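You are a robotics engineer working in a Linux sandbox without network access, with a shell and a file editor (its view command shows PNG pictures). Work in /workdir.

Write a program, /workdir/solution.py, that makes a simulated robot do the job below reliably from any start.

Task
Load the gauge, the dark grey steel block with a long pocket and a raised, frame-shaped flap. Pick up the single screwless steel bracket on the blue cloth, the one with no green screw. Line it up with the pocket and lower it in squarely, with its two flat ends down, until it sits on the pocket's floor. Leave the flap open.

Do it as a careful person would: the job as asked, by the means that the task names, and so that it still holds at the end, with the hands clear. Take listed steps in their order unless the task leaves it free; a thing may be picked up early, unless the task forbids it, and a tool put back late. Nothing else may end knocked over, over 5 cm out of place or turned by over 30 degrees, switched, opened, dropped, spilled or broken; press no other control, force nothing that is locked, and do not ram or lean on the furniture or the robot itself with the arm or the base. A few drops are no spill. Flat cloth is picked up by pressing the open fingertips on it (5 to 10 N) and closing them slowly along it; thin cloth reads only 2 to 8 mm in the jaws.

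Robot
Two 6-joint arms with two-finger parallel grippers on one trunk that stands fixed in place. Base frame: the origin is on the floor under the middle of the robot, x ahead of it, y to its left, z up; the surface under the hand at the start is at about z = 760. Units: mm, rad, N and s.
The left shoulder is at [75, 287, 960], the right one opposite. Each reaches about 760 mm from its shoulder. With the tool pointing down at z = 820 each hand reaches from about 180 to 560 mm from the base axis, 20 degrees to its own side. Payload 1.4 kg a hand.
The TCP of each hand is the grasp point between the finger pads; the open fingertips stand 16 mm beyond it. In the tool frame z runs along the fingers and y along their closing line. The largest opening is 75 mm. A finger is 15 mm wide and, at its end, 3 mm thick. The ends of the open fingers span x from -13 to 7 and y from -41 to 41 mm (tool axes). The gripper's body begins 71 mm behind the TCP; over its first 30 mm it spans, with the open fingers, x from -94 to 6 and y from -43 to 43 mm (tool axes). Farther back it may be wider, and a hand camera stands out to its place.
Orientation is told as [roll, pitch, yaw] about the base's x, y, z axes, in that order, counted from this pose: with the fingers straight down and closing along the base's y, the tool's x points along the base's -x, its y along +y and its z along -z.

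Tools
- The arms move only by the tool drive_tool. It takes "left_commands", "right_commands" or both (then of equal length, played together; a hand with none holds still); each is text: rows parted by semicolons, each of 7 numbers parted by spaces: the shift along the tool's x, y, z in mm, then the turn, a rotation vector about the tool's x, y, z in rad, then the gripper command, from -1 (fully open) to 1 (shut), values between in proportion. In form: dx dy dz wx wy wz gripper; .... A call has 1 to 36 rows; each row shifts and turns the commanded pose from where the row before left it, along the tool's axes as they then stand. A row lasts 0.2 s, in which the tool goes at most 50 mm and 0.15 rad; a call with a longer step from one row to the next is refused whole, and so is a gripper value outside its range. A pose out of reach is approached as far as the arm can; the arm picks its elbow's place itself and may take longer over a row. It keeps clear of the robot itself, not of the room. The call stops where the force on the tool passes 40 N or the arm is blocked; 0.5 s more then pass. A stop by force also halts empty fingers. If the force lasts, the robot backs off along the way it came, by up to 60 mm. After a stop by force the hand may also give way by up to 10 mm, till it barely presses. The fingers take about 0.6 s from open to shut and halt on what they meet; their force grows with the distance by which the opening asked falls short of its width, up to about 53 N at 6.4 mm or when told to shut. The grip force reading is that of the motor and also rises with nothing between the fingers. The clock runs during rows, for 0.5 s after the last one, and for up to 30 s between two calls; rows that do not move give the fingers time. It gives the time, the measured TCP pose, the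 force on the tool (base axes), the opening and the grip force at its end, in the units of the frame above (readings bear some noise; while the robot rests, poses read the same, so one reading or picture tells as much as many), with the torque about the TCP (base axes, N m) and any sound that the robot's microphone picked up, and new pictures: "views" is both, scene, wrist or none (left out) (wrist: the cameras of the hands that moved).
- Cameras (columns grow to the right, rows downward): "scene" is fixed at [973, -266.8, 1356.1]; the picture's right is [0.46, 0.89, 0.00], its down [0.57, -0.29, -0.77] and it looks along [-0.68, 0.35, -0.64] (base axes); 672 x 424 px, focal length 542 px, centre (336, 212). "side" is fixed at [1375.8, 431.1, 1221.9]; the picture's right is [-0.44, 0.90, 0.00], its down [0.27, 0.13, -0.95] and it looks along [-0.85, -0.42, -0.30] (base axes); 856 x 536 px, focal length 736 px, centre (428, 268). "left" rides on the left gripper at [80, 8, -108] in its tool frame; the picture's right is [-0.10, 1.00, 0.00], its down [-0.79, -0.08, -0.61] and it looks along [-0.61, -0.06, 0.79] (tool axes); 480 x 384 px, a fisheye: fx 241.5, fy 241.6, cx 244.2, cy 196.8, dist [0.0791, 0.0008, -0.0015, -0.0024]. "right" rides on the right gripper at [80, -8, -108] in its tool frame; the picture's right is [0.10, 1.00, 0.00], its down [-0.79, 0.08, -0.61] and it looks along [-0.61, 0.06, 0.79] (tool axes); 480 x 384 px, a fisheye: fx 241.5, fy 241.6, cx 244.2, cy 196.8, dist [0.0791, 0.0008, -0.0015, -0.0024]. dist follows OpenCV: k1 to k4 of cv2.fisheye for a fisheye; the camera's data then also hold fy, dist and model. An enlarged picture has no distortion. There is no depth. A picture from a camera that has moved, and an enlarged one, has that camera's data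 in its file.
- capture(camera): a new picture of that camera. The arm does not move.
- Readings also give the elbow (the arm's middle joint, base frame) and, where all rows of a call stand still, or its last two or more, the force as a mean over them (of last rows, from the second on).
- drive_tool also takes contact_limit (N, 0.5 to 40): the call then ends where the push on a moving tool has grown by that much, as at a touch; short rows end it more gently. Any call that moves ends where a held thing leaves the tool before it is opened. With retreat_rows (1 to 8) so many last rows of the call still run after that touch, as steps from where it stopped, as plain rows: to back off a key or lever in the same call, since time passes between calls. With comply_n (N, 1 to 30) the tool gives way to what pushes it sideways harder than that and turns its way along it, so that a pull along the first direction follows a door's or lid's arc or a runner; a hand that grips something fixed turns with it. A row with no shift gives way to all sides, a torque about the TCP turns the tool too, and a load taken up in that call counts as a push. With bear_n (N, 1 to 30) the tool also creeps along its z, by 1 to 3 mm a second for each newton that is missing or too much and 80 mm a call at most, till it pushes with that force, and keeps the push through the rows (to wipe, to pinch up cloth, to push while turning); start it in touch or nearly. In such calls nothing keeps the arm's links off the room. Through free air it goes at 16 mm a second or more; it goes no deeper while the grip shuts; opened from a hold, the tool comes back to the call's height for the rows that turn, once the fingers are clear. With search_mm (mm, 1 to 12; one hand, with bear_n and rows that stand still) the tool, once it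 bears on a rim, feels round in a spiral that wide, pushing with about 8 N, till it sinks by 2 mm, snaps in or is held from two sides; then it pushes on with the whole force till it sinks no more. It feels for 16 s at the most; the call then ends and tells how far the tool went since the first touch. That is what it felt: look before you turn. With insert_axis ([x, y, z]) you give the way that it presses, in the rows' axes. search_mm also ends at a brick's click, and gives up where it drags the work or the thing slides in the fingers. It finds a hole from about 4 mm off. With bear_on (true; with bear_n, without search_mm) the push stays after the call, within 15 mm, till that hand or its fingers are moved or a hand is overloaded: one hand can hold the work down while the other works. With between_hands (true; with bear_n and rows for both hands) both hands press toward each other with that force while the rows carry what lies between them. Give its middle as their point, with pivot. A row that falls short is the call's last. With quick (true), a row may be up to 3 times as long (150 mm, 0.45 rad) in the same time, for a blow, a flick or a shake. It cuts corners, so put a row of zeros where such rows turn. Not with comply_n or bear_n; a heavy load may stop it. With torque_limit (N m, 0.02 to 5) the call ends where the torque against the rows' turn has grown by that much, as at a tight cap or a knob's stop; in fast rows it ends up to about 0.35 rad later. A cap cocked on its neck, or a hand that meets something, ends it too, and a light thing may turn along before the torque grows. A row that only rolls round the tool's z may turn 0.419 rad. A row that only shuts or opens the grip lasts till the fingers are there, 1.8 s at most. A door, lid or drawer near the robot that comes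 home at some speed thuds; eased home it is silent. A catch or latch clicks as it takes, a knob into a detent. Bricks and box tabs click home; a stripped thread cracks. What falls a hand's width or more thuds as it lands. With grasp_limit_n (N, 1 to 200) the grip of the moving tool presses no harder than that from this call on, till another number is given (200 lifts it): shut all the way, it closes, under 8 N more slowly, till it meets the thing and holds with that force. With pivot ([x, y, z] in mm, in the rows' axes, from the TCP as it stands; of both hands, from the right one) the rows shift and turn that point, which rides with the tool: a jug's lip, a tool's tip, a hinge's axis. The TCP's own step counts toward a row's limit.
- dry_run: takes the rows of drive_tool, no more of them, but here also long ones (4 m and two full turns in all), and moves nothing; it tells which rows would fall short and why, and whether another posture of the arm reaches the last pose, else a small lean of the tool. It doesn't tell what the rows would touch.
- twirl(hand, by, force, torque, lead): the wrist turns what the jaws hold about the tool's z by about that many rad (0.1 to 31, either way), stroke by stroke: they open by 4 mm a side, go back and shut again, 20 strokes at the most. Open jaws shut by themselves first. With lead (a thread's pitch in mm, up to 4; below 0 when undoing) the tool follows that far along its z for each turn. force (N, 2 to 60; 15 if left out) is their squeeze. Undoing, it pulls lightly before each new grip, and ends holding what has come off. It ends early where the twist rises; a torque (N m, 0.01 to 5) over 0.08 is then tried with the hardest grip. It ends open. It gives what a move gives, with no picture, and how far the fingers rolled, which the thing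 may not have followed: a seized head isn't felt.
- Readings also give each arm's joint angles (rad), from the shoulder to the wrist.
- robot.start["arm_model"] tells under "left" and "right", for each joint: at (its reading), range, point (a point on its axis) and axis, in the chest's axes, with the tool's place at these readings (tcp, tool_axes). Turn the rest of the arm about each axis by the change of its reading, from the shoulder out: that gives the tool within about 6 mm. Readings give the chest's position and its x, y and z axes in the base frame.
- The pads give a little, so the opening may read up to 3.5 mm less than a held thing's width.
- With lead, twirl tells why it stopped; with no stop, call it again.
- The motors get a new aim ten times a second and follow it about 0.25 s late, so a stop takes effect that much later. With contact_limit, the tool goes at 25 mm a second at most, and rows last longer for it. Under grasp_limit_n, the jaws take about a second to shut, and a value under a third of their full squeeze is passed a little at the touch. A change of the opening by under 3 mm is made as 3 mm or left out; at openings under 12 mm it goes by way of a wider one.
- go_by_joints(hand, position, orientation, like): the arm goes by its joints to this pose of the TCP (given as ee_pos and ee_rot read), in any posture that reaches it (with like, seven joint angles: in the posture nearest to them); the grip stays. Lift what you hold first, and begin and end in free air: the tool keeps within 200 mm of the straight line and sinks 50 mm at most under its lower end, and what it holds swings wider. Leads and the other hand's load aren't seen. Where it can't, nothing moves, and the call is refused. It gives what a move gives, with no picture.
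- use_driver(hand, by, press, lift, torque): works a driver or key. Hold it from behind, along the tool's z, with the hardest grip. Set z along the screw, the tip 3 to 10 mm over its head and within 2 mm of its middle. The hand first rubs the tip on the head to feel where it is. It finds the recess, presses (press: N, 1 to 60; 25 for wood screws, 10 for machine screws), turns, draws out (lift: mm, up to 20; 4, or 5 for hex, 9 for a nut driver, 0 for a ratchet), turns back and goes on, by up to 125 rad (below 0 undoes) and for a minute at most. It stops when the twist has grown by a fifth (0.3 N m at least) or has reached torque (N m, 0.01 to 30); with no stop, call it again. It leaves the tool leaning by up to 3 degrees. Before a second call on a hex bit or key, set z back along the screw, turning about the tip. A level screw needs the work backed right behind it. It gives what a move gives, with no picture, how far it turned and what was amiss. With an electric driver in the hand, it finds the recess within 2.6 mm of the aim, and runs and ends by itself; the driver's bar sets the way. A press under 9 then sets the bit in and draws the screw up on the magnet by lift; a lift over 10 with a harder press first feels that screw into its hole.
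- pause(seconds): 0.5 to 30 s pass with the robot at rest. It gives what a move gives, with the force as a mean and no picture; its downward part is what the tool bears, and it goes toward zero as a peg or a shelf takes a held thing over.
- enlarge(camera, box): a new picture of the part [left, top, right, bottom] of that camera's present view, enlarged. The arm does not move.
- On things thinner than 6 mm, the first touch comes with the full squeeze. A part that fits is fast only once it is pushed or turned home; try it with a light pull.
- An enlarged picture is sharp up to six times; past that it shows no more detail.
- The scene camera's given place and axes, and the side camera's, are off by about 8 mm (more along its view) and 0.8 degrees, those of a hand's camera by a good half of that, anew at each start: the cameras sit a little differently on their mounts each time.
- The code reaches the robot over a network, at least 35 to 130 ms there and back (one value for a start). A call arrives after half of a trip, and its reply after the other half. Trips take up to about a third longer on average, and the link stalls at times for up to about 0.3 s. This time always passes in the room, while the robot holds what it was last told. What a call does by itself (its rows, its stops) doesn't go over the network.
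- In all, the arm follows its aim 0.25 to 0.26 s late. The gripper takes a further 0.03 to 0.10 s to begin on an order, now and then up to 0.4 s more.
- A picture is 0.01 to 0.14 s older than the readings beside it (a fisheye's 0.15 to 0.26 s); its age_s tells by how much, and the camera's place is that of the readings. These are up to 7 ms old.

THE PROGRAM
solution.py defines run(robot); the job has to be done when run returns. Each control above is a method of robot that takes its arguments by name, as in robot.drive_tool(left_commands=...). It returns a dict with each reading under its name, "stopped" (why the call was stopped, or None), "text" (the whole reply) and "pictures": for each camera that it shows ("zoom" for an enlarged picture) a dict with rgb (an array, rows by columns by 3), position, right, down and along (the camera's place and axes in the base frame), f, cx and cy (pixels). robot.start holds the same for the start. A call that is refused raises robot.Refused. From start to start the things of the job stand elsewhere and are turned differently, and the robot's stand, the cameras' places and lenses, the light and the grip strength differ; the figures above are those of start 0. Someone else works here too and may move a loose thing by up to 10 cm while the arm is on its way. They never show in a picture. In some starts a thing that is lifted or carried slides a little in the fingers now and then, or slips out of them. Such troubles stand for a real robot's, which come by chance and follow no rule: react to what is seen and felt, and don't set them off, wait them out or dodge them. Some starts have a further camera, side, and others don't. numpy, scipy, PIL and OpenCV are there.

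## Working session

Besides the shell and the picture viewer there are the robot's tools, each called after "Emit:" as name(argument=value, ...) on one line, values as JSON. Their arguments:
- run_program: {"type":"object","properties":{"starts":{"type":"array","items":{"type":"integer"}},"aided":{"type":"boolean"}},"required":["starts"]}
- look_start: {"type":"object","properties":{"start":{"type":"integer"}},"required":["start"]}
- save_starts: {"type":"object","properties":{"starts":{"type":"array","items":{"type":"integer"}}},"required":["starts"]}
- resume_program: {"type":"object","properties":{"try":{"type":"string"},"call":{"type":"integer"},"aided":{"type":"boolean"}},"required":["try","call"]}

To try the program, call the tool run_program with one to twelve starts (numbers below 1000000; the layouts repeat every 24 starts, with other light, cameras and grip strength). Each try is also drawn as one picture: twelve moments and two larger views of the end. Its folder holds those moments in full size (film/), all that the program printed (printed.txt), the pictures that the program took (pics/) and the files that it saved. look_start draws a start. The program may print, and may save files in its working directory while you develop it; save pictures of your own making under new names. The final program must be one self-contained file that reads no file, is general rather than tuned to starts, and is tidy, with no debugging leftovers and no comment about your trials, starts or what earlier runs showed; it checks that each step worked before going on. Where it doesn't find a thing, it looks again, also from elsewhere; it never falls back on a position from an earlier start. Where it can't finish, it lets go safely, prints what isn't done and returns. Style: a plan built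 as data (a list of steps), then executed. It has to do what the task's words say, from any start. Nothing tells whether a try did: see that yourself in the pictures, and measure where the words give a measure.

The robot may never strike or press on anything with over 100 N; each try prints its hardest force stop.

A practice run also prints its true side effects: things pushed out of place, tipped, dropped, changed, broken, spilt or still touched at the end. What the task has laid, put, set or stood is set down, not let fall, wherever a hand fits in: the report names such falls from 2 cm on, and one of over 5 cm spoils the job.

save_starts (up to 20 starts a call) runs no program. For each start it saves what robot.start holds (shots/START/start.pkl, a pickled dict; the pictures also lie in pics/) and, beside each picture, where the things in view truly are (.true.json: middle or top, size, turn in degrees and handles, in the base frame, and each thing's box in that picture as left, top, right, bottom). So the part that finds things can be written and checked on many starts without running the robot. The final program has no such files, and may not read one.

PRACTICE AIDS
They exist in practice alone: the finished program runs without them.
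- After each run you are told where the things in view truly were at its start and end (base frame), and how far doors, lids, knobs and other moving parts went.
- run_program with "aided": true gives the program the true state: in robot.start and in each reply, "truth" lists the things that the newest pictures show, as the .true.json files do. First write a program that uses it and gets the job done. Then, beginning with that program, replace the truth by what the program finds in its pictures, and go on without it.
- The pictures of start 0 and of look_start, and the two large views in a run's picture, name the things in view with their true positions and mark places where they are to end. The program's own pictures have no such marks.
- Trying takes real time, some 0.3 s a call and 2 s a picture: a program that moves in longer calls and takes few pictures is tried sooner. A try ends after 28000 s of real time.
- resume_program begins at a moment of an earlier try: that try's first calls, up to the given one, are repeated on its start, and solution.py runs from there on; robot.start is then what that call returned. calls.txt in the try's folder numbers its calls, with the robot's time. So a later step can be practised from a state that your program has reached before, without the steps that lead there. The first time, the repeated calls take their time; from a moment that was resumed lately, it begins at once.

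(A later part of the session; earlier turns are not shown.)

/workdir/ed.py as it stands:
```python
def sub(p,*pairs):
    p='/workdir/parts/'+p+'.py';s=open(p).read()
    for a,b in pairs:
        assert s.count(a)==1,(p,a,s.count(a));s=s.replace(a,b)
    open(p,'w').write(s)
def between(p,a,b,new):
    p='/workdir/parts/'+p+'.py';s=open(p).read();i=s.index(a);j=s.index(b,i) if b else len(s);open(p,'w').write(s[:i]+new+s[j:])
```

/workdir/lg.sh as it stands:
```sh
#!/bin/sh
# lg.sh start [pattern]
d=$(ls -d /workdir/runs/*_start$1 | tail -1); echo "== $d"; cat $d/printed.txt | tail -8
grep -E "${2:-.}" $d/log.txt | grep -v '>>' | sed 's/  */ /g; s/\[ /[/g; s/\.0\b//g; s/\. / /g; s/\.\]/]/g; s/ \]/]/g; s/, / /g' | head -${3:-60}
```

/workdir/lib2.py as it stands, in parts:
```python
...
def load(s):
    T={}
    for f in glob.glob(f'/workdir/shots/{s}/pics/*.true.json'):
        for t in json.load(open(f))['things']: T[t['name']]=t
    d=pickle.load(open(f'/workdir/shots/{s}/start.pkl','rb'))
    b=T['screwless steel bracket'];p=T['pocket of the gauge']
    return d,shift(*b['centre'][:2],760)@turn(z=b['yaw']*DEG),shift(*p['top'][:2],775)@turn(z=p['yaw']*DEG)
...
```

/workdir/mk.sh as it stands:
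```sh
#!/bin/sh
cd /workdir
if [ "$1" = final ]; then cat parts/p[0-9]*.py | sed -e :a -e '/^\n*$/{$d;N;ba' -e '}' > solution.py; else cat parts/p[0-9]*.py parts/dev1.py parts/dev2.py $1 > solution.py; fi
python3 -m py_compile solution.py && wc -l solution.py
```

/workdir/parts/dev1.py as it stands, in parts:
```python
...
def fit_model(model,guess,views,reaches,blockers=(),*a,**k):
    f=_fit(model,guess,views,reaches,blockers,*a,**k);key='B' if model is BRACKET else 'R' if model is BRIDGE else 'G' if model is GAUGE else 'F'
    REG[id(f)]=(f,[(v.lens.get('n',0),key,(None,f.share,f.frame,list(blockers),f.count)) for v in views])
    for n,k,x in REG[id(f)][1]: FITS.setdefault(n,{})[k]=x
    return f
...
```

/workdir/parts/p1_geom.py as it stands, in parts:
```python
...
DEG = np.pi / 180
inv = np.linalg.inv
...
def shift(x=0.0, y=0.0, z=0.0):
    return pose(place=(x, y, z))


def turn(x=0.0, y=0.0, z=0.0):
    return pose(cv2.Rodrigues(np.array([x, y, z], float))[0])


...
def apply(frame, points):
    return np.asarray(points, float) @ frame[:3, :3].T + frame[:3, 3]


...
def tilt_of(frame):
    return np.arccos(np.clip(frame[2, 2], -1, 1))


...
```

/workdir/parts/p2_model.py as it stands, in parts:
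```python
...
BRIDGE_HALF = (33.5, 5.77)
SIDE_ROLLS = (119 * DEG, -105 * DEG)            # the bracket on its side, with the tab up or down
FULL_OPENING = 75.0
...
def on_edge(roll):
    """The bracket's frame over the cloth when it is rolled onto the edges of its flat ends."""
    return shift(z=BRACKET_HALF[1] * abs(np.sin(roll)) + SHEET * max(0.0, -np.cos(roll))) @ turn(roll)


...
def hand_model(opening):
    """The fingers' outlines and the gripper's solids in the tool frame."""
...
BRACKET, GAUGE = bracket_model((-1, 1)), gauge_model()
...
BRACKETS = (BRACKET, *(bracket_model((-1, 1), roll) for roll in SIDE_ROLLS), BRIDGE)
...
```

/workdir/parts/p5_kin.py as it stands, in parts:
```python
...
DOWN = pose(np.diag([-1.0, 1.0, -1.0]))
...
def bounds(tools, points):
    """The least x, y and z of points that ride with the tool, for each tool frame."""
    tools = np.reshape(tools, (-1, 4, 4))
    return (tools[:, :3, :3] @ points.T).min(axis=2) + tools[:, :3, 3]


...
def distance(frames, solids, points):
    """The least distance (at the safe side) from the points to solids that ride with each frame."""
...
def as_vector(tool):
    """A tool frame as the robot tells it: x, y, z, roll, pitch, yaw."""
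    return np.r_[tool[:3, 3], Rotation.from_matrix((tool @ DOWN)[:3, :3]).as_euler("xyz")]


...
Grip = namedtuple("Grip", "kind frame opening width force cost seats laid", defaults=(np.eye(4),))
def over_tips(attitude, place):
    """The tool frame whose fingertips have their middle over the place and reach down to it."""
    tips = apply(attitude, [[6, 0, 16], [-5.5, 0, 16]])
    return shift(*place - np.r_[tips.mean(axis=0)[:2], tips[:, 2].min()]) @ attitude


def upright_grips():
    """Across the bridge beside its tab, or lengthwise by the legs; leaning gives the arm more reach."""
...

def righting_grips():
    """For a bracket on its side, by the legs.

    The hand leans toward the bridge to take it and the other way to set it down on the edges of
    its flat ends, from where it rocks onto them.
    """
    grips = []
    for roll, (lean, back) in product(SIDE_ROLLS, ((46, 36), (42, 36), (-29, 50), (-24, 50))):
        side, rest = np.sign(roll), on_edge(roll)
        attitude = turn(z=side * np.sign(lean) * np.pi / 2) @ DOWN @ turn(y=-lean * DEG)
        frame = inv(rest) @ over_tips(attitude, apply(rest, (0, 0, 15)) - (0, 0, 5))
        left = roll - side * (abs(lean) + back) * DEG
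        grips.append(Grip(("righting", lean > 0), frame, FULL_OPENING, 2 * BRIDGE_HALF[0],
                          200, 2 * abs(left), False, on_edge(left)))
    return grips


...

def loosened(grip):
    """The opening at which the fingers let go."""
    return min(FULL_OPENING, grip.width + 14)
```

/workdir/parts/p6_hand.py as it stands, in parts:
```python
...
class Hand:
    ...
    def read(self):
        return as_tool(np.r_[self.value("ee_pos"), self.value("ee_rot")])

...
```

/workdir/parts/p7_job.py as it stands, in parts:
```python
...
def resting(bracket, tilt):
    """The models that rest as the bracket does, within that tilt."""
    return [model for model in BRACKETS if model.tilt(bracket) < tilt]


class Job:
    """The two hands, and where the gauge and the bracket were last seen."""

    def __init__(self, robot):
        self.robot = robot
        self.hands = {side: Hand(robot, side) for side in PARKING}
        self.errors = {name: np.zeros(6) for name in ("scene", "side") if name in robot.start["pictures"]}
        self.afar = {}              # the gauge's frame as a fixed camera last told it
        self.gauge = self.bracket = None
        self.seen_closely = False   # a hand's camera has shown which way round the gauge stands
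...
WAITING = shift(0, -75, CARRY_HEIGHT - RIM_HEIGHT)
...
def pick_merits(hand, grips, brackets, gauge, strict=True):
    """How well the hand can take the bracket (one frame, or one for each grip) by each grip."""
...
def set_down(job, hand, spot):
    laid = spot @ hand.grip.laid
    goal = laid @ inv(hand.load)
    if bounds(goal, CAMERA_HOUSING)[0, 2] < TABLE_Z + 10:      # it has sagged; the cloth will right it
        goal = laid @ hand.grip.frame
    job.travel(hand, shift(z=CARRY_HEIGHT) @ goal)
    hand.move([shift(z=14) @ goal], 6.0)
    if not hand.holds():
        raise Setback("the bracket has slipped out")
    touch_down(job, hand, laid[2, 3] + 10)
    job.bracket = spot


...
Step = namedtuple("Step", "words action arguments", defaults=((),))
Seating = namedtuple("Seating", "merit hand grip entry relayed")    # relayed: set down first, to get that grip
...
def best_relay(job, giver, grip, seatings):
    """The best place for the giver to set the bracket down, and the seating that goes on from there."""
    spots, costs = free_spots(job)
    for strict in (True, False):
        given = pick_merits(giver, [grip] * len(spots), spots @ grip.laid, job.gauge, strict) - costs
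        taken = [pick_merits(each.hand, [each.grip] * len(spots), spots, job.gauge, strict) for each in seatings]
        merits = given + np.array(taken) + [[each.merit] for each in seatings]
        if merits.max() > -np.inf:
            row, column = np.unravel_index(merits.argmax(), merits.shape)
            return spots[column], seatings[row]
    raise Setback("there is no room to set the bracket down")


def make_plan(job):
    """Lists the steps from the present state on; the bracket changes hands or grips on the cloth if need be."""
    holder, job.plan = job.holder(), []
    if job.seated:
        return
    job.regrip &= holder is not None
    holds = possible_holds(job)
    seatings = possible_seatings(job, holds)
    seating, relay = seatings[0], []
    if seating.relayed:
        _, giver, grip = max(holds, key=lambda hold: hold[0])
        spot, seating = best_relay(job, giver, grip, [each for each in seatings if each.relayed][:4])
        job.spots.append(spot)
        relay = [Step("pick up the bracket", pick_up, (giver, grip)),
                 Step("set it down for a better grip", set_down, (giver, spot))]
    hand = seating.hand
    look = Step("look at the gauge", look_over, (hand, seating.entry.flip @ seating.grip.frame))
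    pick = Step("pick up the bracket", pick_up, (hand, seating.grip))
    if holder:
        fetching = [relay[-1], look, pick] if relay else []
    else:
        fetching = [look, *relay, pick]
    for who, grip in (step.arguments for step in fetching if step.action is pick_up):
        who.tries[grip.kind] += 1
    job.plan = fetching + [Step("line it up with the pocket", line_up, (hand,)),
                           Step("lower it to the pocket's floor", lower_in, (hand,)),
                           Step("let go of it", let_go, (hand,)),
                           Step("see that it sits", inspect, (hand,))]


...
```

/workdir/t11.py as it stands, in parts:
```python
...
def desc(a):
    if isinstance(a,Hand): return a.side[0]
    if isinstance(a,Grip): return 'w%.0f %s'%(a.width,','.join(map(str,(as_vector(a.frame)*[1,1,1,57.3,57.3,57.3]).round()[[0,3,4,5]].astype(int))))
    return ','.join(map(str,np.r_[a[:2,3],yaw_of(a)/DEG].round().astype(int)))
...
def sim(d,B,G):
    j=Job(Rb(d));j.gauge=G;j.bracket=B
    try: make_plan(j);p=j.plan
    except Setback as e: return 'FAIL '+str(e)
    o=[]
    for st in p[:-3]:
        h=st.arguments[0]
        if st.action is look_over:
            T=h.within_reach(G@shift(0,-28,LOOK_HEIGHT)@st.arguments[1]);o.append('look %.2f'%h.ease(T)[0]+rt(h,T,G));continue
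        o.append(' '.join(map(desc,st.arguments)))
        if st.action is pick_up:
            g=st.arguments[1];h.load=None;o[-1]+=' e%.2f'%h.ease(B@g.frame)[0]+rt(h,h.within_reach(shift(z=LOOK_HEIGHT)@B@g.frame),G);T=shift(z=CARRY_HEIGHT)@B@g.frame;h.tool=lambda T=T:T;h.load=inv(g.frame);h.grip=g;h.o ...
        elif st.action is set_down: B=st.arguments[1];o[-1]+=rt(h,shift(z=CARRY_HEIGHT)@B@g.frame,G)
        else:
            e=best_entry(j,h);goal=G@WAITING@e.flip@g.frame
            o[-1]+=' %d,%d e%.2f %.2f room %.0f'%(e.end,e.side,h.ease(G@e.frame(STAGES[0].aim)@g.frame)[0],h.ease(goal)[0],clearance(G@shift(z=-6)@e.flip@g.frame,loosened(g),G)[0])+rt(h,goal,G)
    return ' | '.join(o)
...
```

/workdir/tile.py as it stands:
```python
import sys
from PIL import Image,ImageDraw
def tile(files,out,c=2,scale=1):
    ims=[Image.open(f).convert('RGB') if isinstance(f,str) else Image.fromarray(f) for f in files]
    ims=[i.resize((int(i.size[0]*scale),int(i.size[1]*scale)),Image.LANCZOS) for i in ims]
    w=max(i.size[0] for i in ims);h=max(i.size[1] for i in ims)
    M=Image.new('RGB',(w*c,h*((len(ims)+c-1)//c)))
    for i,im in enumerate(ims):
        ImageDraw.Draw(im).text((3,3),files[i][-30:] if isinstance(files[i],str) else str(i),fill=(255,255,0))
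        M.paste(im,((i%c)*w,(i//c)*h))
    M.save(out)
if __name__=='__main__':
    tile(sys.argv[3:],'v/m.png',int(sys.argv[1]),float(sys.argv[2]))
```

```bash
cd /workdir && sed -i "s/key='B' if model is BRACKET else 'R' if model is BRIDGE else 'G' if model is GAUGE else 'F'/key='B' if model is BRACKET else 'R' if model is BRIDGE else 'G' if model is GAUGE else 'U' if model is BRACKETS[1] else 'D' if model is BRACKETS[2] else 'F'/" parts/dev1.py && cat ov.py && time python3 t11.py; nproc; grep -n . runs/027_start150/calls.txt | sed -n '70,82p' | cut -c1-160; grep -n . runs/027_start155/calls.txt | sed -n '192,203p' | cut -c1-160
```

```text
from lib2 import *
d=sys.argv[1]
if d.isdigit(): d=sorted(glob.glob(f'/workdir/runs/*_start{d}'))[-1]
F,P=pickle.load(open(d+'/fits.pkl','rb'));s=float(sys.argv[2]);ims=[]
ns=[int(x) for x in sys.argv[3:]] or sorted(F)
if len(ns)==2 and ns[1]<0: ns=[n for n in range(ns[0],-ns[1]+1) if n in P]
for n in ns:
    if n not in P: continue
    im=P[n]['rgb'];k=s*480/im.shape[1];v=View(P[n])
    im=cv2.resize(im,None,fx=k,fy=k,interpolation=cv2.INTER_CUBIC if k>1 else cv2.INTER_AREA);t=str(n)
    for nm,x in F.get(n,{}).items():
        m=dict(R=BRIDGE,B=BRACKET,G=GAUGE,F=hand_model(75.))[nm]
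        for u in (v.project(edge_points(m,x[2])[0][visible_edges(m,x[2],x[3])])+.5)*k-.5: cv2.circle(im,tuple(int(round(a*16)) for a in np.clip(u,-999,9999)),8,dict(R=(255,0,255),B=(255,0,0),G=(0,255,0),F=(255,255,0))[nm],-1,cv2.LINE_AA,4)
        t+=' %s%.2f'%(nm,x[1])
    cv2.putText(im,t,(25,14),0,.5,(255,255,0));ims.append(im)
tile(ims,'v/m.png',min(len(ims),int(1950/(480*s))))
0 2s look 0.21 n13 | l w12 -20,0,-48,0 e0.24 n18 | l 430,40,20 n10 | r w12 -18,-7,-28,3 e0.47 n9 | r -1,-1 e0.33 0.45 room 4 n7
1 1s look 0.36 n17 | r w67 0,0,-48,-90 e0.48 n14 | r 1,1 e0.23 0.67 room 10 n13
2 2s look 0.19 n10 | l w67 0,0,-48,90 e0.37 n24 | l 390,-40,-60 n11 | r w12 -16,0,-16,0 e0.29 n12 | r -1,-1 e0.34 0.16 room 2 n12
3 2s look 0.23 n10 | l w67 0,0,-48,90 e0.53 n13 | l 430,-40,-140 n5 | r w12 -12,6,-16,178 e0.40 n13 | r 1,-1 e0.37 0.27 room 4 n28
4 1s look 0.11 n15 | l w12 -19,-7,-32,4 e0.65 n9 | l 1,1 e0.11 0.12 room 3 n10
5 2s look 0.12 n12 | l w12 -12,0,-12,180 e0.47 n11 | l 1,-1 e0.25 0.20 room 2 n34 TOP
6 3s look 0.27 n13 | l w67 0,0,0,-90 e0.36 n13 | l 350,120,160 n5 | r w12 -11,6,-20,178 e0.24 n13 | r 1,1 e0.34 0.43 room 4 n23 TOP
7 1s look 0.16 n15 | l w12 -17,6,-20,-2 e0.58 n14 | l 1,-1 e0.28 0.25 room 4 n17
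8 1s look 0.39 n11 | r w12 -17,6,-20,-2 e0.38 n14 | r 1,-1 e0.55 0.42 room 4 n43
9 2s look 0.13 n11 | l w12 -8,0,-48,180 e0.24 n19 | l 390,0,140 n16 | r w12 -16,0,-12,0 e0.33 n35 | r -1,-1 e0.29 0.06 room 2 n36
10 1s look 0.22 n7 | r w12 -14,-6,0,0 e0.21 n24 | r -1,-1 e0.39 0.34 room 4 n24
11 2s look 0.35 n16 | l w12 -8,0,-48,180 e0.18 n18 | l 430,0,120 n13 | r w12 -16,-6,-12,1 e0.38 n10 | r 1,1 e0.29 0.70 room 4 n10
12 1s look 0.40 n13 | r w67 0,0,-36,90 e0.31 n22 | r 1,1 e0.41 0.61 room 11 n24
13 1s look 0.62 n5 | r w12 -16,-6,-16,2 e0.34 n11 | r -1,-1 e0.67 0.58 room 4 n10
14 2s look 0.09 n17 | l w12 31,9,-48,-175 e0.18 n19 | l 550,40,120 n8 | r w67 0,0,-44,-90 e0.39 n9 | r -1,-1 e0.18 0.35 room 10 n8
15 1s look 0.43 n29 | l w67 0,0,-36,-90 e0.86 n11 | l 1,1 e0.34 0.21 room 11 n11
16 2s look 0.60 n7 | r w12 -18,7,-28,-3 e0.35 n20 | r 1,1 e0.61 0.59 room 4 n30 TOP
17 1s look 0.74 n10 | r w12 -10,7,-28,177 e0.19 n12 | r 1,-1 e0.82 0.88 room 4 n14
18 1s look 0.24 n13 | l w12 -18,7,-28,-3 e0.75 n12 | l 1,1 e0.29 0.40 room 4 n28
19 1s look 0.32 n28 | l w12 -17,6,-20,-2 e0.76 n15 | l 1,1 e0.33 0.55 room 4 n18
20 2s look 0.40 n12 | l w12 -20,0,-44,0 e0.34 n16 | l 510,40,-40 n6 | r w67 0,0,-36,90 e0.37 n10 | r 1,1 e0.31 0.72 room 11 n13
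21 1s look 0.76 n12 | r w67 0,0,-36,90 e0.18 n13 | r 1,1 e0.70 0.77 room 11 n18
22 1s look 0.87 n10 | r w67 0,0,-36,-90 e0.36 n20 | r 1,1 e0.86 0.55 room 11 n25
23 1s look 0.28 n14 | r w12 -16,0,-12,0 e0.43 n15 | r -1,-1 e0.45 0.23 room 2 n15
2
70:70 94.4 s drive_tool
71:71 94.6 s enlarge
72:72 94.8 s capture
73:73 95.8 s enlarge
74:74 103.8 s drive_tool
75:75 104.8 s drive_tool
76:76 106.4 s drive_tool
77:77 106.5 s capture
78:78 107.8 s enlarge
79:79 109.5 s drive_tool
80:80 109.7 s enlarge
81:81 111.6 s enlarge
82:82 128.0 s capture
192:192 320.3 s capture
193:193 326.9 s drive_tool
194:194 328.4 s drive_tool
195:195 330.2 s drive_tool
196:196 331.6 s drive_tool
197:197 334.2 s drive_tool
198:198 334.2 s capture
199:199 335.8 s enlarge
200:200 338.2 s drive_tool
201:201 338.3 s enlarge
202:202 353.6 s capture
203:203 354.2 s enlarge
real	0m33.361s
user	0m33.078s
sys	0m0.148s
```

```bash
cd /workdir && grep -c "'U' if" parts/dev1.py; sed -i "s/dict(R=BRIDGE,B=BRACKET,/dict(U=BRACKET,D=BRACKET,R=BRIDGE,B=BRACKET,/; s/dict(R=(255,0,255),/dict(U=(0,255,255),D=(255,128,0),R=(255,0,255),/" ov.py
cat > t27.py <<'E'
from t11 import *
part=int(sys.argv[1]);rng=np.random.default_rng(part+int(sys.argv[2]))
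for s in range(part,24,2):
    d,B,G=load(s)
    for k in range(3):
        while True:
            t=rng.uniform(0,1);p=(1-t)*B[:2,3]+t*(G@WAITING)[:2,3]+rng.normal(size=2)*30
            B2=shift(*p,760)@turn(z=rng.uniform(0,7))@BRACKETS[1+(k==2)].rest
            if distance(G,GAUGE.solids,apply(B2,BRACKET.points))>8 and B2[0,3]<720: break
        r=sim(d,B2,G)
        print(s,'UUD'[k],desc(B2),r,flush=True)
E
sed -i 's/B=st.arguments\[1\];o\[-1\]+=rt(h,shift(z=CARRY_HEIGHT)@B@g.frame,G)/B=st.arguments[1];o[-1]+=rt(h,shift(z=CARRY_HEIGHT)@B@g.laid@g.frame,G)/' t11.py
(python3 t27.py 0 5 > /tmp/a.txt 2>&1 & python3 t27.py 1 5 > /tmp/b.txt 2>&1; wait); cat /tmp/a.txt /tmp/b.txt | cut -d'|' -f1-3 | cut -c1-130
```

```text
1
0 U 492,-27,115 FAIL the bracket is out of reach
0 U 607,52,18 FAIL the bracket is out of reach
0 D 653,77,94 look 0.21 n13 | l w67 0,0,59,-90 e0.24 n20 | l 350,40,140 n17 
2 U 620,-46,-21 look 0.24 n10 | r w67 0,0,73,90 e0.16 n20 | r 430,-80,40 n19 
2 U 538,-61,24 FAIL the bracket is out of reach
2 D 585,-83,26 look 0.19 n10 | l w67 0,0,59,-90 e0.15 n27 | l 390,-40,-60 n22 
4 U 509,13,130 FAIL the bracket is out of reach
4 U 450,141,-21 look 0.11 n15 | r w67 0,0,73,90 e0.47 n15 | r 350,0,40 n18 
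4 D 468,53,16 look 0.11 n15 | l w67 0,0,59,-90 e0.78 n10 | l 390,40,-40 n18 
/workdir/t11.py:21: UserWarning: Gimbal lock detected. Setting third angle to zero since it is not possible to uniquely determine 
  o.append(' '.join(map(desc,st.arguments)))
6 U 423,53,151 look 0.23 n11 | l w67 0,-90,-90,0 e0.36 n12 | l 390,-200,60 n22 
6 U 422,26,17 FAIL the bracket is out of reach
6 D 417,64,15 look 0.27 n13 | l w67 0,0,59,-90 e0.88 n16 | l 350,120,180 n33 
8 U 424,57,43 FAIL the bracket is out of reach
8 U 307,80,12 look 0.26 n10 | l w67 0,180,-85,90 e0.31 n15 | l 350,80,20 n14 
8 D 500,-107,-92 FAIL the bracket is out of reach
10 U 370,-52,160 look 0.45 n7 | l w67 0,0,73,90 e0.58 n24 | l 430,40,120 n16 
10 U 381,-37,-83 look 0.45 n7 | l w67 0,0,73,90 e0.30 n25 | l 430,40,120 n35 
10 D 411,-24,60 look 0.34 n8 | l w67 0,0,59,-90 e0.65 n23 | l 430,40,-60 n26 
12 U 491,37,87 FAIL the bracket is out of reach
12 U 493,-115,147 FAIL the bracket is out of reach
12 D 507,-42,17 look 0.31 n10 | l w67 0,0,59,-90 e0.48 n26 | l 390,-40,-60 n20 
14 U 612,88,-30 look 0.09 n17 | r w67 0,0,73,90 e0.05 n14 | r 470,-80,40 n21 
14 U 712,59,-69 FAIL the bracket is out of reach
14 D 625,45,20 look 0.09 n17 | l w67 0,0,59,-90 e0.13 n16 | l 470,0,-60 n41 TOP 
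16 U 377,107,-26 look 0.66 n7 | r w67 0,0,73,90 e0.83 n19 | r 350,0,60 n21 
16 U 418,146,-120 look 0.60 n8 | l w67 0,0,73,90 e0.49 n17 | l 350,0,-40 n21 
16 D 451,-82,-90 FAIL the bracket is out of reach
18 U 439,36,19 FAIL the bracket is out of reach
18 U 484,164,66 FAIL the bracket is out of reach
18 D 381,18,37 look 0.36 n22 | l w67 0,0,59,-90 e0.66 n13 | l 350,80,-40 n20 
20 U 461,-172,0 look 0.40 n12 | r w67 0,0,73,90 e0.54 n10 | r 430,-240,20 n15 
20 U 583,87,-119 look 0.40 n12 | l w67 0,0,73,90 e0.62 n14 | l 470,80,140 n24 
20 D 603,94,-166 FAIL the bracket is out of reach
22 U 450,-117,-7 FAIL the bracket is out of reach
22 U 341,-97,24 FAIL the bracket is out of reach
22 D 391,-24,-143 look 0.64 n9 | r w67 0,0,63,-90 e0.23 n35 | r 350,-40,-140 n14 
1 U 395,83,-45 look 0.36 n17 | l w67 0,0,73,90 e0.38 n12 | l 390,80,-40 n15 
1 U 471,139,173 look 0.36 n17 | l w67 0,0,73,90 e0.49 n19 | l 470,160,140 n16 
1 D 542,-96,-13 FAIL the bracket is out of reach
3 U 479,-60,128 FAIL the bracket is out of reach
3 U 532,-263,-146 FAIL the bracket is out of reach
3 D 516,-257,-149 FAIL the bracket is out of reach
5 U 340,-52,160 FAIL the bracket is out of reach
5 U 445,105,-50 FAIL the bracket is out of reach
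5 D 433,90,154 FAIL the bracket is out of reach
7 U 321,44,8 FAIL the bracket is out of reach
7 U 404,1,-50 FAIL the bracket is out of reach
7 D 310,41,-144 FAIL the bracket is out of reach
9 U 535,10,17 FAIL the bracket is out of reach
9 U 659,108,173 FAIL the bracket is out of reach
9 D 613,34,70 look 0.13 n11 | l w67 0,0,59,-90 e0.41 n15 | l 350,0,140 n19 
11 U 618,11,-92 look 0.35 n16 | l w67 0,0,73,90 e0.25 n15 | l 430,0,120 n30 
11 U 594,47,-126 look 0.35 n16 | l w67 0,0,73,90 e0.50 n14 | l 430,0,120 n25 
11 D 601,-86,150 FAIL the bracket is out of reach
13 U 431,76,-9 look 0.54 n5 | r w67 0,0,77,90 e0.57 n14 | r 470,0,60 n19 
13 U 424,-52,60 FAIL the bracket is out of reach
13 D 335,-3,173 look 0.54 n5 | r w67 0,0,59,-90 e0.72 n15 | r 430,-320,-20 n39 
15 U 310,-72,35 FAIL the bracket is out of reach
15 U 379,-24,-113 look 0.55 n11 | l w67 0,0,73,90 e0.35 n25 | l 350,80,-40 n20 
15 D 396,8,-175 FAIL the bracket is out of reach
17 U 496,-28,168 look 0.50 n10 | l w67 0,0,73,90 e0.20 n23 | l 430,-40,-20 n34 
17 U 442,-100,-86 look 0.50 n10 | r w67 0,0,77,90 e0.80 n13 | r 390,-40,40 n27 
17 D 484,-115,-27 FAIL the bracket is out of reach
/workdir/t11.py:21: UserWarning: Gimbal lock detected. Setting third angle to zero since it is not possible to uniquely determine 
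  o.append(' '.join(map(desc,st.arguments)))
19 U 335,5,-88 look 0.52 n19 | l w67 0,-90,-90,0 e0.05 n32 | l 350,120,-20 n19 
19 U 338,40,17 FAIL the bracket is out of reach
19 D 303,-38,-45 look 0.55 n19 | l w67 0,0,63,-90 e0.37 n33 | l 350,120,-60 n14 
21 U 453,54,-77 look 0.37 n12 | l w67 0,0,73,90 e0.82 n23 | l 390,40,-40 n16 
21 U 506,-11,49 FAIL the bracket is out of reach
21 D 438,-33,-54 FAIL the bracket is out of reach
23 U 480,-184,156 FAIL the bracket is out of reach
23 U 486,-126,-97 look 0.28 n14 | r w67 0,0,73,90 e0.91 n14 | r 470,-120,40 n28 
23 D 510,-170,14 look 0.28 n14 | r w67 0,0,-81,90 e0.16 NOROUTE | r 430,0,20 n13 
```

```bash
cd /workdir && mkdir -p bak/030 && cp parts/*.py bak/030/ && ./mk.sh parts/x8.py && cat parts/x8.py && sed -i 's/ATTEMPTS=2/ATTEMPTS=3/' parts/x8.py && ./mk.sh parts/x8.py
```

```text
1792 solution.py

ATTEMPTS = 2
1792 solution.py
```

Emit:
resume_program(try="027_start150", call=79, aided=true)

```text
start 150: the program ran to its end; ended at 196 s after 84 calls; force stops 0; side effects: reject tipped; picture: runs/030_start150/film.png
truly, at the start (base frame, mm): screwless steel bracket middle [430.0, 66.0, 770.0], turned 161.0 degrees; pocket of the gauge top [454.0, -38.0, 769.0], turned 19.0 degrees; flap of the gauge middle [443.0, -6.0, 821.0], turned to 100.0 degrees (shut 0.0, open 100.0); steel pocket gauge middle [455.0, -42.0, 772.0], turned 19.0 degrees; brown liner paper middle [470.0, 400.0, 760.0], its own corners [[606.0, 239.0, 760.0], [583.0, 579.0, 760.0], [333.0, 561.0, 760.0], [357.0, 222.0, 760.0]], 100% lying open
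truly, at the end (base frame, mm): screwless steel bracket middle [350.0, -106.0, 770.0], turned 155.0 degrees; pocket of the gauge top [454.0, -38.0, 769.0], turned 19.0 degrees; brown liner paper middle [470.0, 400.0, 760.0], its own corners [[606.0, 239.0, 760.0], [583.0, 579.0, 760.0], [333.0, 561.0, 760.0], [357.0, 222.0, 760.0]], 100% lying open; cream rag middle [590.0, -543.0, 777.0], its own corners [[583.0, -566.0, 761.0], [499.0, -556.0, 779.0], [583.0, -413.0, 761.0], [674.0, -553.0, 761.0]], 35% lying open; flap of the gauge middle [443.0, -6.0, 821.0], turned to 100.0 degrees (shut 0.0, open 100.0); steel pocket gauge middle [455.0, -42.0, 772.0], turned 19.0 degrees
truly, parts that move: flap of the gauge turns from 0 (shut) to 100 (open) degrees: 100 at the start, 100 to 100 on the way, 100 at the end
Could not make a plan: the bracket is out of reach.
Could not make a plan: the bracket is out of reach.
Not done: the bracket does not sit in the gauge's pocket.
```

```bash
cd /workdir && cat > e.py <<'E'
from ed import *
s=open('parts/p5_kin.py').read()
a=s.index('def righting_grips');b=s.index('def loosened')
s=s[:a]+'''def lying_grips(leans):
    """For a bracket on its side, by the legs; leans holds (way round, lean to take it, lean to set it down)."""
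    grips = []
    for roll, (way, first, last) in product(SIDE_ROLLS, leans):
        side, rest = way * np.sign(roll), on_edge(roll)
        attitude = turn(z=side * np.pi / 2) @ DOWN @ turn(y=-first * DEG)
        frame = inv(rest) @ over_tips(attitude, apply(rest, (0, 0, 15)) - (0, 0, 5))
        left = roll + side * (last - first) * DEG
        grips.append(Grip(("lying", way, first == last), frame, FULL_OPENING, 2 * BRIDGE_HALF[0],
                          200, 2 * abs(left), False, on_edge(left)))
    return grips


# A change of lean stands the bracket on the edges of its flat ends, from where it rocks onto them.
# Where no arm can lean so far, the bracket is first turned on the cloth as it lies.
RIGHTING_GRIPS = lying_grips([(1, 46, -36), (1, 42, -36), (-1, -29, 50), (-1, -24, 50)])
TURNING_GRIPS = lying_grips([(way, lean, lean) for way in (-1, 1) for lean in (0, 20, 40)])
GRIPS = upright_grips() + RIGHTING_GRIPS + TURNING_GRIPS


'''+s[b:]
open('parts/p5_kin.py','w').write(s)
sub('p7_job',
('''class Job:
''','''def rest_after(grip):
    """How the bracket comes to rest when that grip has set it down."""
    return resting(grip.laid, 1.0)[0].rest


class Job:
'''),
("    job.bracket = spot\n","    job.bracket = spot @ rest_after(grip)\n"),
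("""    laid = spot @ hand.grip.laid
""","""    grip = hand.grip
    laid = spot @ grip.laid
"""),
("goal = laid @ hand.grip.frame","goal = laid @ grip.frame"),
("""        taken = [pick_merits(each.hand, [each.grip] * len(spots), spots, job.gauge, strict) for each in seatings]
""","""        taken = [pick_merits(each.hand, [each.grip] * len(spots), spots @ rest_after(grip), job.gauge, strict)
                 for each in seatings]
"""),
("""        spot, seating = best_relay(job, giver, grip, [each for each in seatings if each.relayed][:4])
        job.spots.append(spot)
        relay = [Step("pick up the bracket", pick_up, (giver, grip)),
                 Step("set it down for a better grip", set_down, (giver, spot))]
""","""        rounds = [[each for each in seatings if each.relayed][:4]]
        if tilt_of(rest_after(grip)) > 1:
            rounds.insert(0, [Seating(0.0, *each, None, True) for each in product(job.hands.values(), RIGHTING_GRIPS)])
        for takers in rounds:
            spot, seating = best_relay(job, giver, grip, takers)
            relay += [Step("pick up the bracket", pick_up, (giver, grip)),
                      Step("set it down for a better grip", set_down, (giver, spot))]
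            giver, grip = seating.hand, seating.grip
        job.spots.append(spot)
"""),
("[relay[-1], look, pick]","[*relay[1:], look, pick]"))
E
python3 e.py && sed -i 's/B@g.laid@g.frame,G)/B@g.laid@g.frame,G);B=B@rest_after(g)/' t11.py
(python3 t27.py 0 5 > /tmp/a.txt 2>/dev/null & python3 t27.py 1 5 > /tmp/b.txt 2>/dev/null; wait); cat /tmp/a.txt /tmp/b.txt | wc -l; cat /tmp/a.txt /tmp/b.txt | grep -E 'FAIL|NOROUTE' | cut -c1-200; head -8 /tmp/a.txt | cut -c1-220; ./mk.sh parts/x8.py
```

```text
72
0 U 607,52,18 FAIL the bracket is out of reach
6 U 422,26,17 look 0.23 n11 | r w67 0,180,61,-90 e0.14 n16 | r 390,-200,-60 NOROUTE | r w67 0,0,73,90 e0.32 n9 | r 390,-240,40 n24 | r w12 -16,6,-12,-1 e0.90 n29 | r 1,1 e0.31 0.40 room 4 n9
8 U 424,57,43 look 0.30 n11 | l w67 0,180,-21,90 e0.94 n11 | l 510,80,0 n8 | r w67 0,0,73,90 e0.21 n11 | r 550,-200,180 n37 | r w12 -11,6,-20,178 e0.30 NOROUTE | r 1,-1 e0.44 0.33 room 4 n10
8 U 307,80,12 look 0.30 n11 | l w67 0,180,-41,90 e0.83 n14 | l 350,80,-20 n6 | r w67 0,0,73,90 e0.88 n13 | r 550,-200,180 NOROUTE | r w12 -11,6,-20,178 e0.30 NOROUTE | r 1,-1 e0.44 0.33 room 4 n10
8 D 500,-107,-92 FAIL the bracket is out of reach
14 U 712,59,-69 FAIL the bracket is out of reach
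5 U 445,105,-50 look 0.21 n12 | l w67 0,180,61,-90 e0.40 n13 | l 470,200,-60 n5 | l w67 0,0,73,90 e0.88 n9 | l 510,160,0 n19 | l w12 -16,6,-12,-1 e0.33 NOROUTE | l 1,-1 e0.34 0.28 room 4 n23 TOP
9 U 659,108,173 FAIL the bracket is out of reach
11 D 601,-86,150 FAIL the bracket is out of reach
23 D 510,-170,14 look 0.28 n14 | r w67 0,0,-81,90 e0.16 NOROUTE | r 430,0,20 n13 | r w12 -16,0,-12,0 e0.34 n18 | r -1,-1 e0.45 0.23 room 2 n18
0 U 492,-27,115 look 0.21 n13 | r w67 0,180,-21,90 e0.64 n7 | r 430,40,160 n8 | l w67 0,0,73,90 e0.45 n21 | l 390,-40,120 n16 | r w12 -18,-7,-28,3 e0.50 n10 | r -1,-1 e0.33 0.45 room 4 n12
0 U 607,52,18 FAIL the bracket is out of reach
0 D 653,77,94 look 0.21 n13 | l w67 0,0,59,-90 e0.24 n20 | l 350,40,140 n17 | r w12 -18,-7,-28,3 e0.33 n16 | r -1,-1 e0.33 0.45 room 4 n16
2 U 620,-46,-21 look 0.24 n10 | r w67 0,0,73,90 e0.16 n20 | r 430,-80,40 n19 | r w12 -17,0,-20,0 e0.71 n19 | r -1,-1 e0.39 0.21 room 2 n15
2 U 538,-61,24 look 0.24 n10 | l w67 0,180,-21,90 e0.18 n26 | l 430,0,-20 n8 | r w67 0,0,73,90 e0.90 n21 | r 430,-80,40 n18 | r w12 -17,0,-20,0 e0.71 n19 | r -1,-1 e0.39 0.21 room 2 n15
2 D 585,-83,26 look 0.19 n10 | l w67 0,0,59,-90 e0.15 n27 | l 390,-40,-60 n22 | r w12 -16,0,-16,0 e0.29 n12 | r -1,-1 e0.34 0.16 room 2 n12
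4 U 509,13,130 look 0.11 n15 | r w67 0,180,-21,90 e0.48 n13 | r 350,0,160 n10 | l w67 0,0,73,90 e0.75 n16 | l 350,0,-40 n33 | l w12 -19,-7,-32,4 e0.44 n20 | l 1,1 e0.11 0.12 room 3 n13
4 U 450,141,-21 look 0.11 n15 | r w67 0,0,73,90 e0.47 n15 | r 350,0,40 n18 | l w12 -19,-7,-32,4 e0.37 n12 | l 1,1 e0.11 0.12 room 3 n12
1804 solution.py
```

Emit:
resume_program(try="027_start150", call=79, aided=true)

```text
start 150: the program ran to its end; ended at 384 s after 240 calls; force stops 0; side effects: reject tipped; rag was pushed out of place; picture: runs/031_start150/film.png
truly, at the start (base frame, mm): screwless steel bracket middle [430.0, 66.0, 770.0], turned 161.0 degrees; pocket of the gauge top [454.0, -38.0, 769.0], turned 19.0 degrees; flap of the gauge middle [443.0, -6.0, 821.0], turned to 100.0 degrees (shut 0.0, open 100.0); steel pocket gauge middle [455.0, -42.0, 772.0], turned 19.0 degrees; brown liner paper middle [470.0, 400.0, 760.0], its own corners [[606.0, 239.0, 760.0], [583.0, 579.0, 760.0], [333.0, 561.0, 760.0], [357.0, 222.0, 760.0]], 100% lying open
truly, at the end (base frame, mm): screwless steel bracket middle [598.0, -632.0, 782.0], turned 145.0 degrees; pocket of the gauge top [454.0, -38.0, 769.0], turned 19.0 degrees; brown liner paper middle [470.0, 400.0, 760.0], its own corners [[606.0, 239.0, 760.0], [583.0, 579.0, 760.0], [333.0, 561.0, 760.0], [357.0, 222.0, 760.0]], 100% lying open; flap of the gauge middle [443.0, -6.0, 821.0], turned to 100.0 degrees (shut 0.0, open 100.0); steel pocket gauge middle [455.0, -42.0, 772.0], turned 19.0 degrees
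truly, parts that move: flap of the gauge turns from 0 (shut) to 100 (open) degrees: 100 at the start, 100 to 100 on the way, 100 at the end
solution.py:1758: UserWarning: Gimbal lock detected. Setting third angle to zero since it is not possible to uniquely determine all angles.
  _wrap('make_plan',lambda r,job:[log('    plan',s.words,[desc(a) for a in s.arguments]) for s in job.plan[:-4]]+[log('    plan G',six(job.gauge),'B',six(job.bracket))])
Could not pick up the bracket: the bracket is not between the fingers.
Could not find the gauge and the bracket: the screwless bracket is nowhere to be seen.
Not done: the bracket does not sit in the gauge's pocket.
```

```bash
cd /workdir && ./lg.sh 150 . 70 | cut -c1-200
```

```text
== /workdir/runs/031_start150
solution.py:1758: UserWarning: Gimbal lock detected. Setting third angle to zero since it is not possible to uniquely determine all angles.
  _wrap('make_plan',lambda r,job:[log('    plan',s.words,[desc(a) for a in s.arguments]) for s in job.plan[:-4]]+[log('    plan G',six(job.gauge),'B',six(job.bracket))])
Could not pick up the bracket: the bracket is not between the fingers.
Could not find the gauge and the bracket: the screwless bracket is nowhere to be seen.
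Not done: the bracket does not sit in the gauge's pocket.
2 afar None
4 byhand left G0.98/497 [473.78 -39.2 775 0 0 21.65]
4 afar G0.98/497 None
14 byhand left R0.33/77 None
31 byhand right R0.78/72 None
32 afar None
35 cal F0.89/152 [91.5 -8.4 -107.2 -37.7 0.1 84.6]
47 byhand right R0.57/119 None
51 cal F0.89/148 [80.4 10.9 -104.9 -37.5 -0.2 95.4]
57 byhand left U0.75/260 [366.12 -97.92 775.01 119 -0 157.19]
 plan look at the gauge ['right' '[-16 -1 28 174 16 178]']
 plan pick up the bracket ['right' 'grip w67 [-0 5 1 180 -21 90] cost 4.15']
 plan set it down for a better grip ['right' '[390 -200 760 0 0 20]']
 plan pick up the bracket ['right' 'grip w67 [0 14 16 -90 -90 0] cost 1.40']
 plan set it down for a better grip ['right' '[390 -200 760 0 0 100]']
 plan pick up the bracket ['right' 'grip w12 [-16 -1 28 6 -16 -2] cost 0.35']
 plan G [473.78 -39.2 775 0 0 21.65] B [366.12 -97.92 775.01 119 -0 157.19]
59 << make_plan cpu 5.9 ([350 -106 770] 155 120 [751 789])
62 sight right G0.98/714 [-18.6 4.5 -4.2] bias [-1 -1.1 -1.3]
62 << look_over cpu 5.3 ([350 -106 770] 155 120 [751 789])
64 sight right G0.95/709 [1.9 -3.4 0.2] bias [-1.7 -1.2 -2.1]
65 sight right U0.95/438 [-19.9 -13.3 -3.6] bias [-1 -0.3 -1.9]
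67 sight right U0.98/466 [0.3 -0.7 0.2] bias [-0 -0.5 -2.3]
70 sight right U0.95/448 [-0.4 -0 0.2] bias [0.4 -0.8 -2.3]
73 jaws B0.40/136 R0.48/105 None 75
73 !! pick_up Setback('the bracket is not between the fingers') ([598 -632 782] 145 117 [753 810])
74 afar None
76 byhand left G0.96/577 [475.51 -36.09 775 0 0 21.75]
76 afar G0.96/577 None
93 byhand left R0.33/77 None
110 byhand right R1.00/3 None
111 afar None
128 byhand right R0.55/108 None
146 byhand left R0.00/0 None
163 byhand right R0.84/75 None
180 byhand left R0.75/69 None
191 byhand right R0.70/88 None
206 byhand left R0.37/87 None
224 byhand right R0.00/0 None
239 byhand left R0.54/83 None
```

View /workdir/runs/031_start150/film.png

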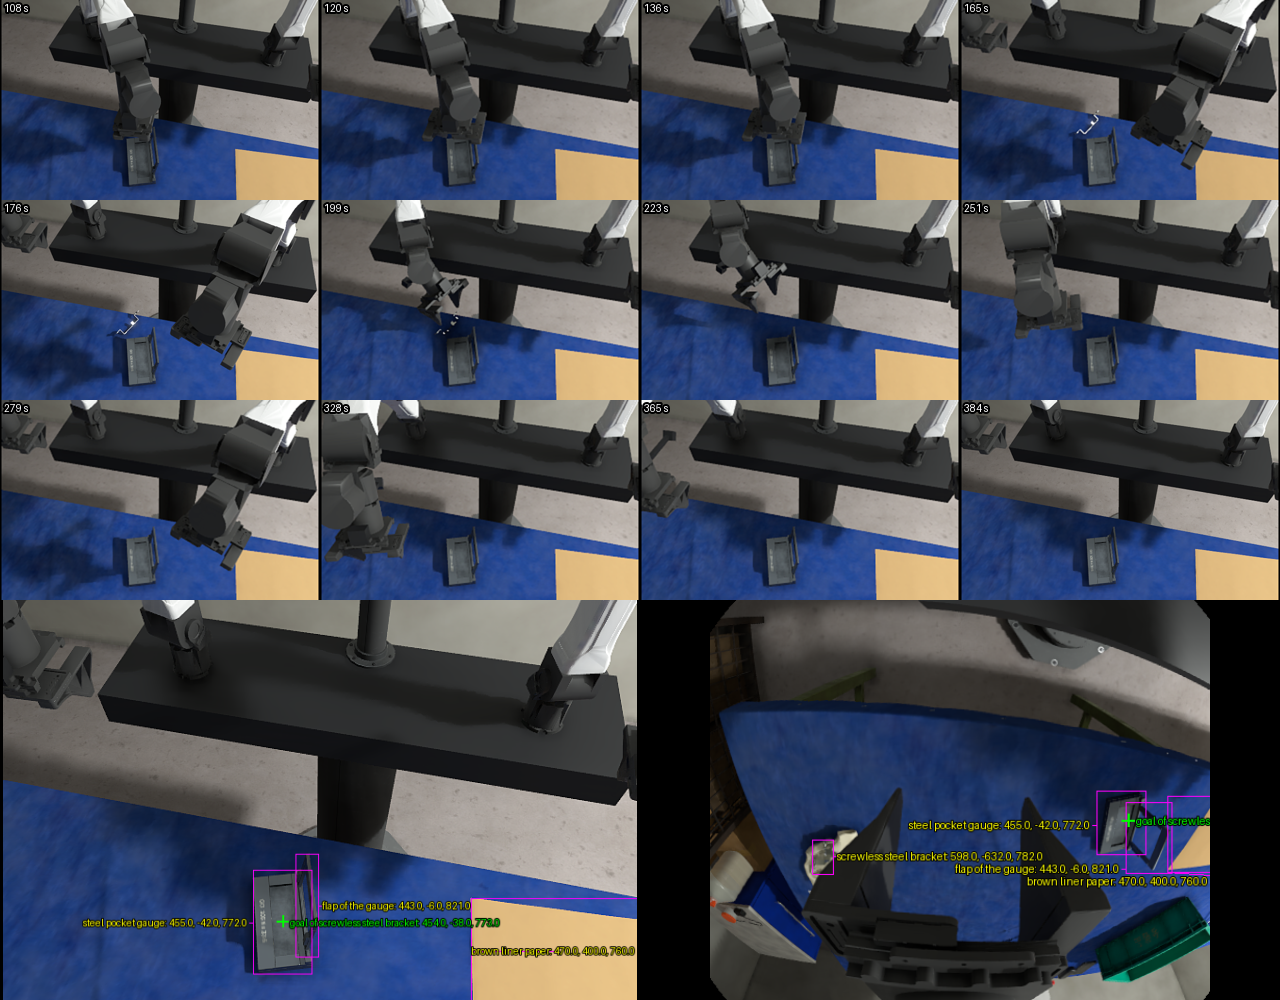

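```bash
cd /workdir && python3 ov.py 150 1.3 67 70 73; grep -A30 -E '^## (71|72) ' runs/031_start150/replies.txt | grep -E '##|right_(ee|force)|sound|heard|thud' | cut -c1-200
cat > t28.py <<'E'
from lib2 import *
import warnings;warnings.simplefilter('ignore')
for g in RIGHTING_GRIPS+TURNING_GRIPS:
    m=min(BRACKETS[1:3],key=lambda m:abs(bounds(m.rest@g.frame,hand_model(75.).corners)[0,2]-5))
    P=apply(m.rest,BRACKET.points[BRACKET.points[:,2]<2]);T=m.rest@g.frame
    print(BRACKETS.index(m),g.kind,(as_vector(T)[3:]/DEG).round(),'gap to flat ends',distance([shift(z=z)@T for z in (0,5,10,15,20,25)],hand_model(75.).solids,P).round(1))
E
python3 t28.py
```

```text
## 71 drive_tool {'right_commands': '2.609111 0.566103 4.650769 -0.003080 -0.002064 -0.004020 -1.000000; 4.103948 -0.'} 
right_ee_pos: [346.5, -106.9, 782.4]
right_ee_rot: [0.068, -0.697, 1.077]
right_force: [-1.1, 1.2, 2.1]
heard: thud, thud
## 72 drive_tool {'right_commands': '3.055997 -1.588649 1.470875 0.008687 0.004039 -0.002546 -1.000000; 0.000000 0.00'} 
right_ee_pos: [347.2, -109.2, 778.7]
right_ee_rot: [0.056, -0.691, 1.079]
right_force: [0.7, 0.6, 1.5]
## 73 enlarge {'camera': 'right', 'box': '[133, 146, 354, 250]'} 
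## 74 drive_tool {'right_commands': '-5.614190 0.560637 -6.452193 -0.001447 -0.000528 0.000797 -1.000000; -5.617142 0'} 
1 ('lying', 1, False) [ -0. -46.  90.] gap to flat ends [1.4 1.3 1.4 1.8 3.  5.1]
1 ('lying', 1, False) [  0. -42.  90.] gap to flat ends [0.5 0.6 1.1 1.6 2.8 5. ]
1 ('lying', -1, False) [ -0.  29. -90.] gap to flat ends [9.  6.6 4.2 1.8 1.9 4. ]
1 ('lying', -1, False) [ -0.  24. -90.] gap to flat ends [7.5 5.5 3.5 1.6 1.8 3.6]
2 ('lying', 1, False) [  0. -46. -90.] gap to flat ends [6.  5.7 5.4 5.1 6.2 9.7]
2 ('lying', 1, False) [  0. -42. -90.] gap to flat ends [4.6 4.6 4.7 4.8 5.6 9.2]
2 ('lying', -1, False) [ 0. 29. 90.] gap to flat ends [7.2 6.4 5.2 4.1 3.8 7.2]
2 ('lying', -1, False) [ 0. 24. 90.] gap to flat ends [7.6 6.5 5.6 4.3 3.2 6.2]
1 ('lying', -1, True) [  0.   0. -90.] gap to flat ends [-0.8 -0.9 -0.5  0.2  0.9  1.8]
1 ('lying', -1, True) [  0. -20. -90.] gap to flat ends [-2.6 -2.  -0.6  0.2  0.9  1.7]
1 ('lying', -1, True) [ -0. -40. -90.] gap to flat ends [-2.7 -2.6 -2.1  0.3  0.9  1.7]
1 ('lying', 1, True) [ 0.  0. 90.] gap to flat ends [-2.6 -2.6 -1.9 -0.6  0.9  1.8]
1 ('lying', 1, True) [  0. -20.  90.] gap to flat ends [-2.5 -1.1  0.1  0.9  1.6  3.1]
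1 ('lying', 1, True) [  0. -40.  90.] gap to flat ends [-0.1  0.5  1.   1.6  2.5  4.9]
2 ('lying', -1, True) [ 0.  0. 90.] gap to flat ends [3.2 3.2 3.2 3.2 3.3 3.4]
2 ('lying', -1, True) [  0. -20.  90.] gap to flat ends [-2.  -1.2 -0.2  1.1  2.3  3.7]
2 ('lying', -1, True) [  0. -40.  90.] gap to flat ends [-2.6 -2.  -0.5  0.2  1.6  3.8]
2 ('lying', 1, True) [  0.   0. -90.] gap to flat ends [-2.6 -2.3 -0.3  0.5  1.5  3.5]
2 ('lying', 1, True) [  0. -20. -90.] gap to flat ends [-0.8 -0.1  0.8  2.1  3.5  5.5]
2 ('lying', 1, True) [ -0. -40. -90.] gap to flat ends [3.8 4.1 4.3 4.6 5.2 9. ]
```

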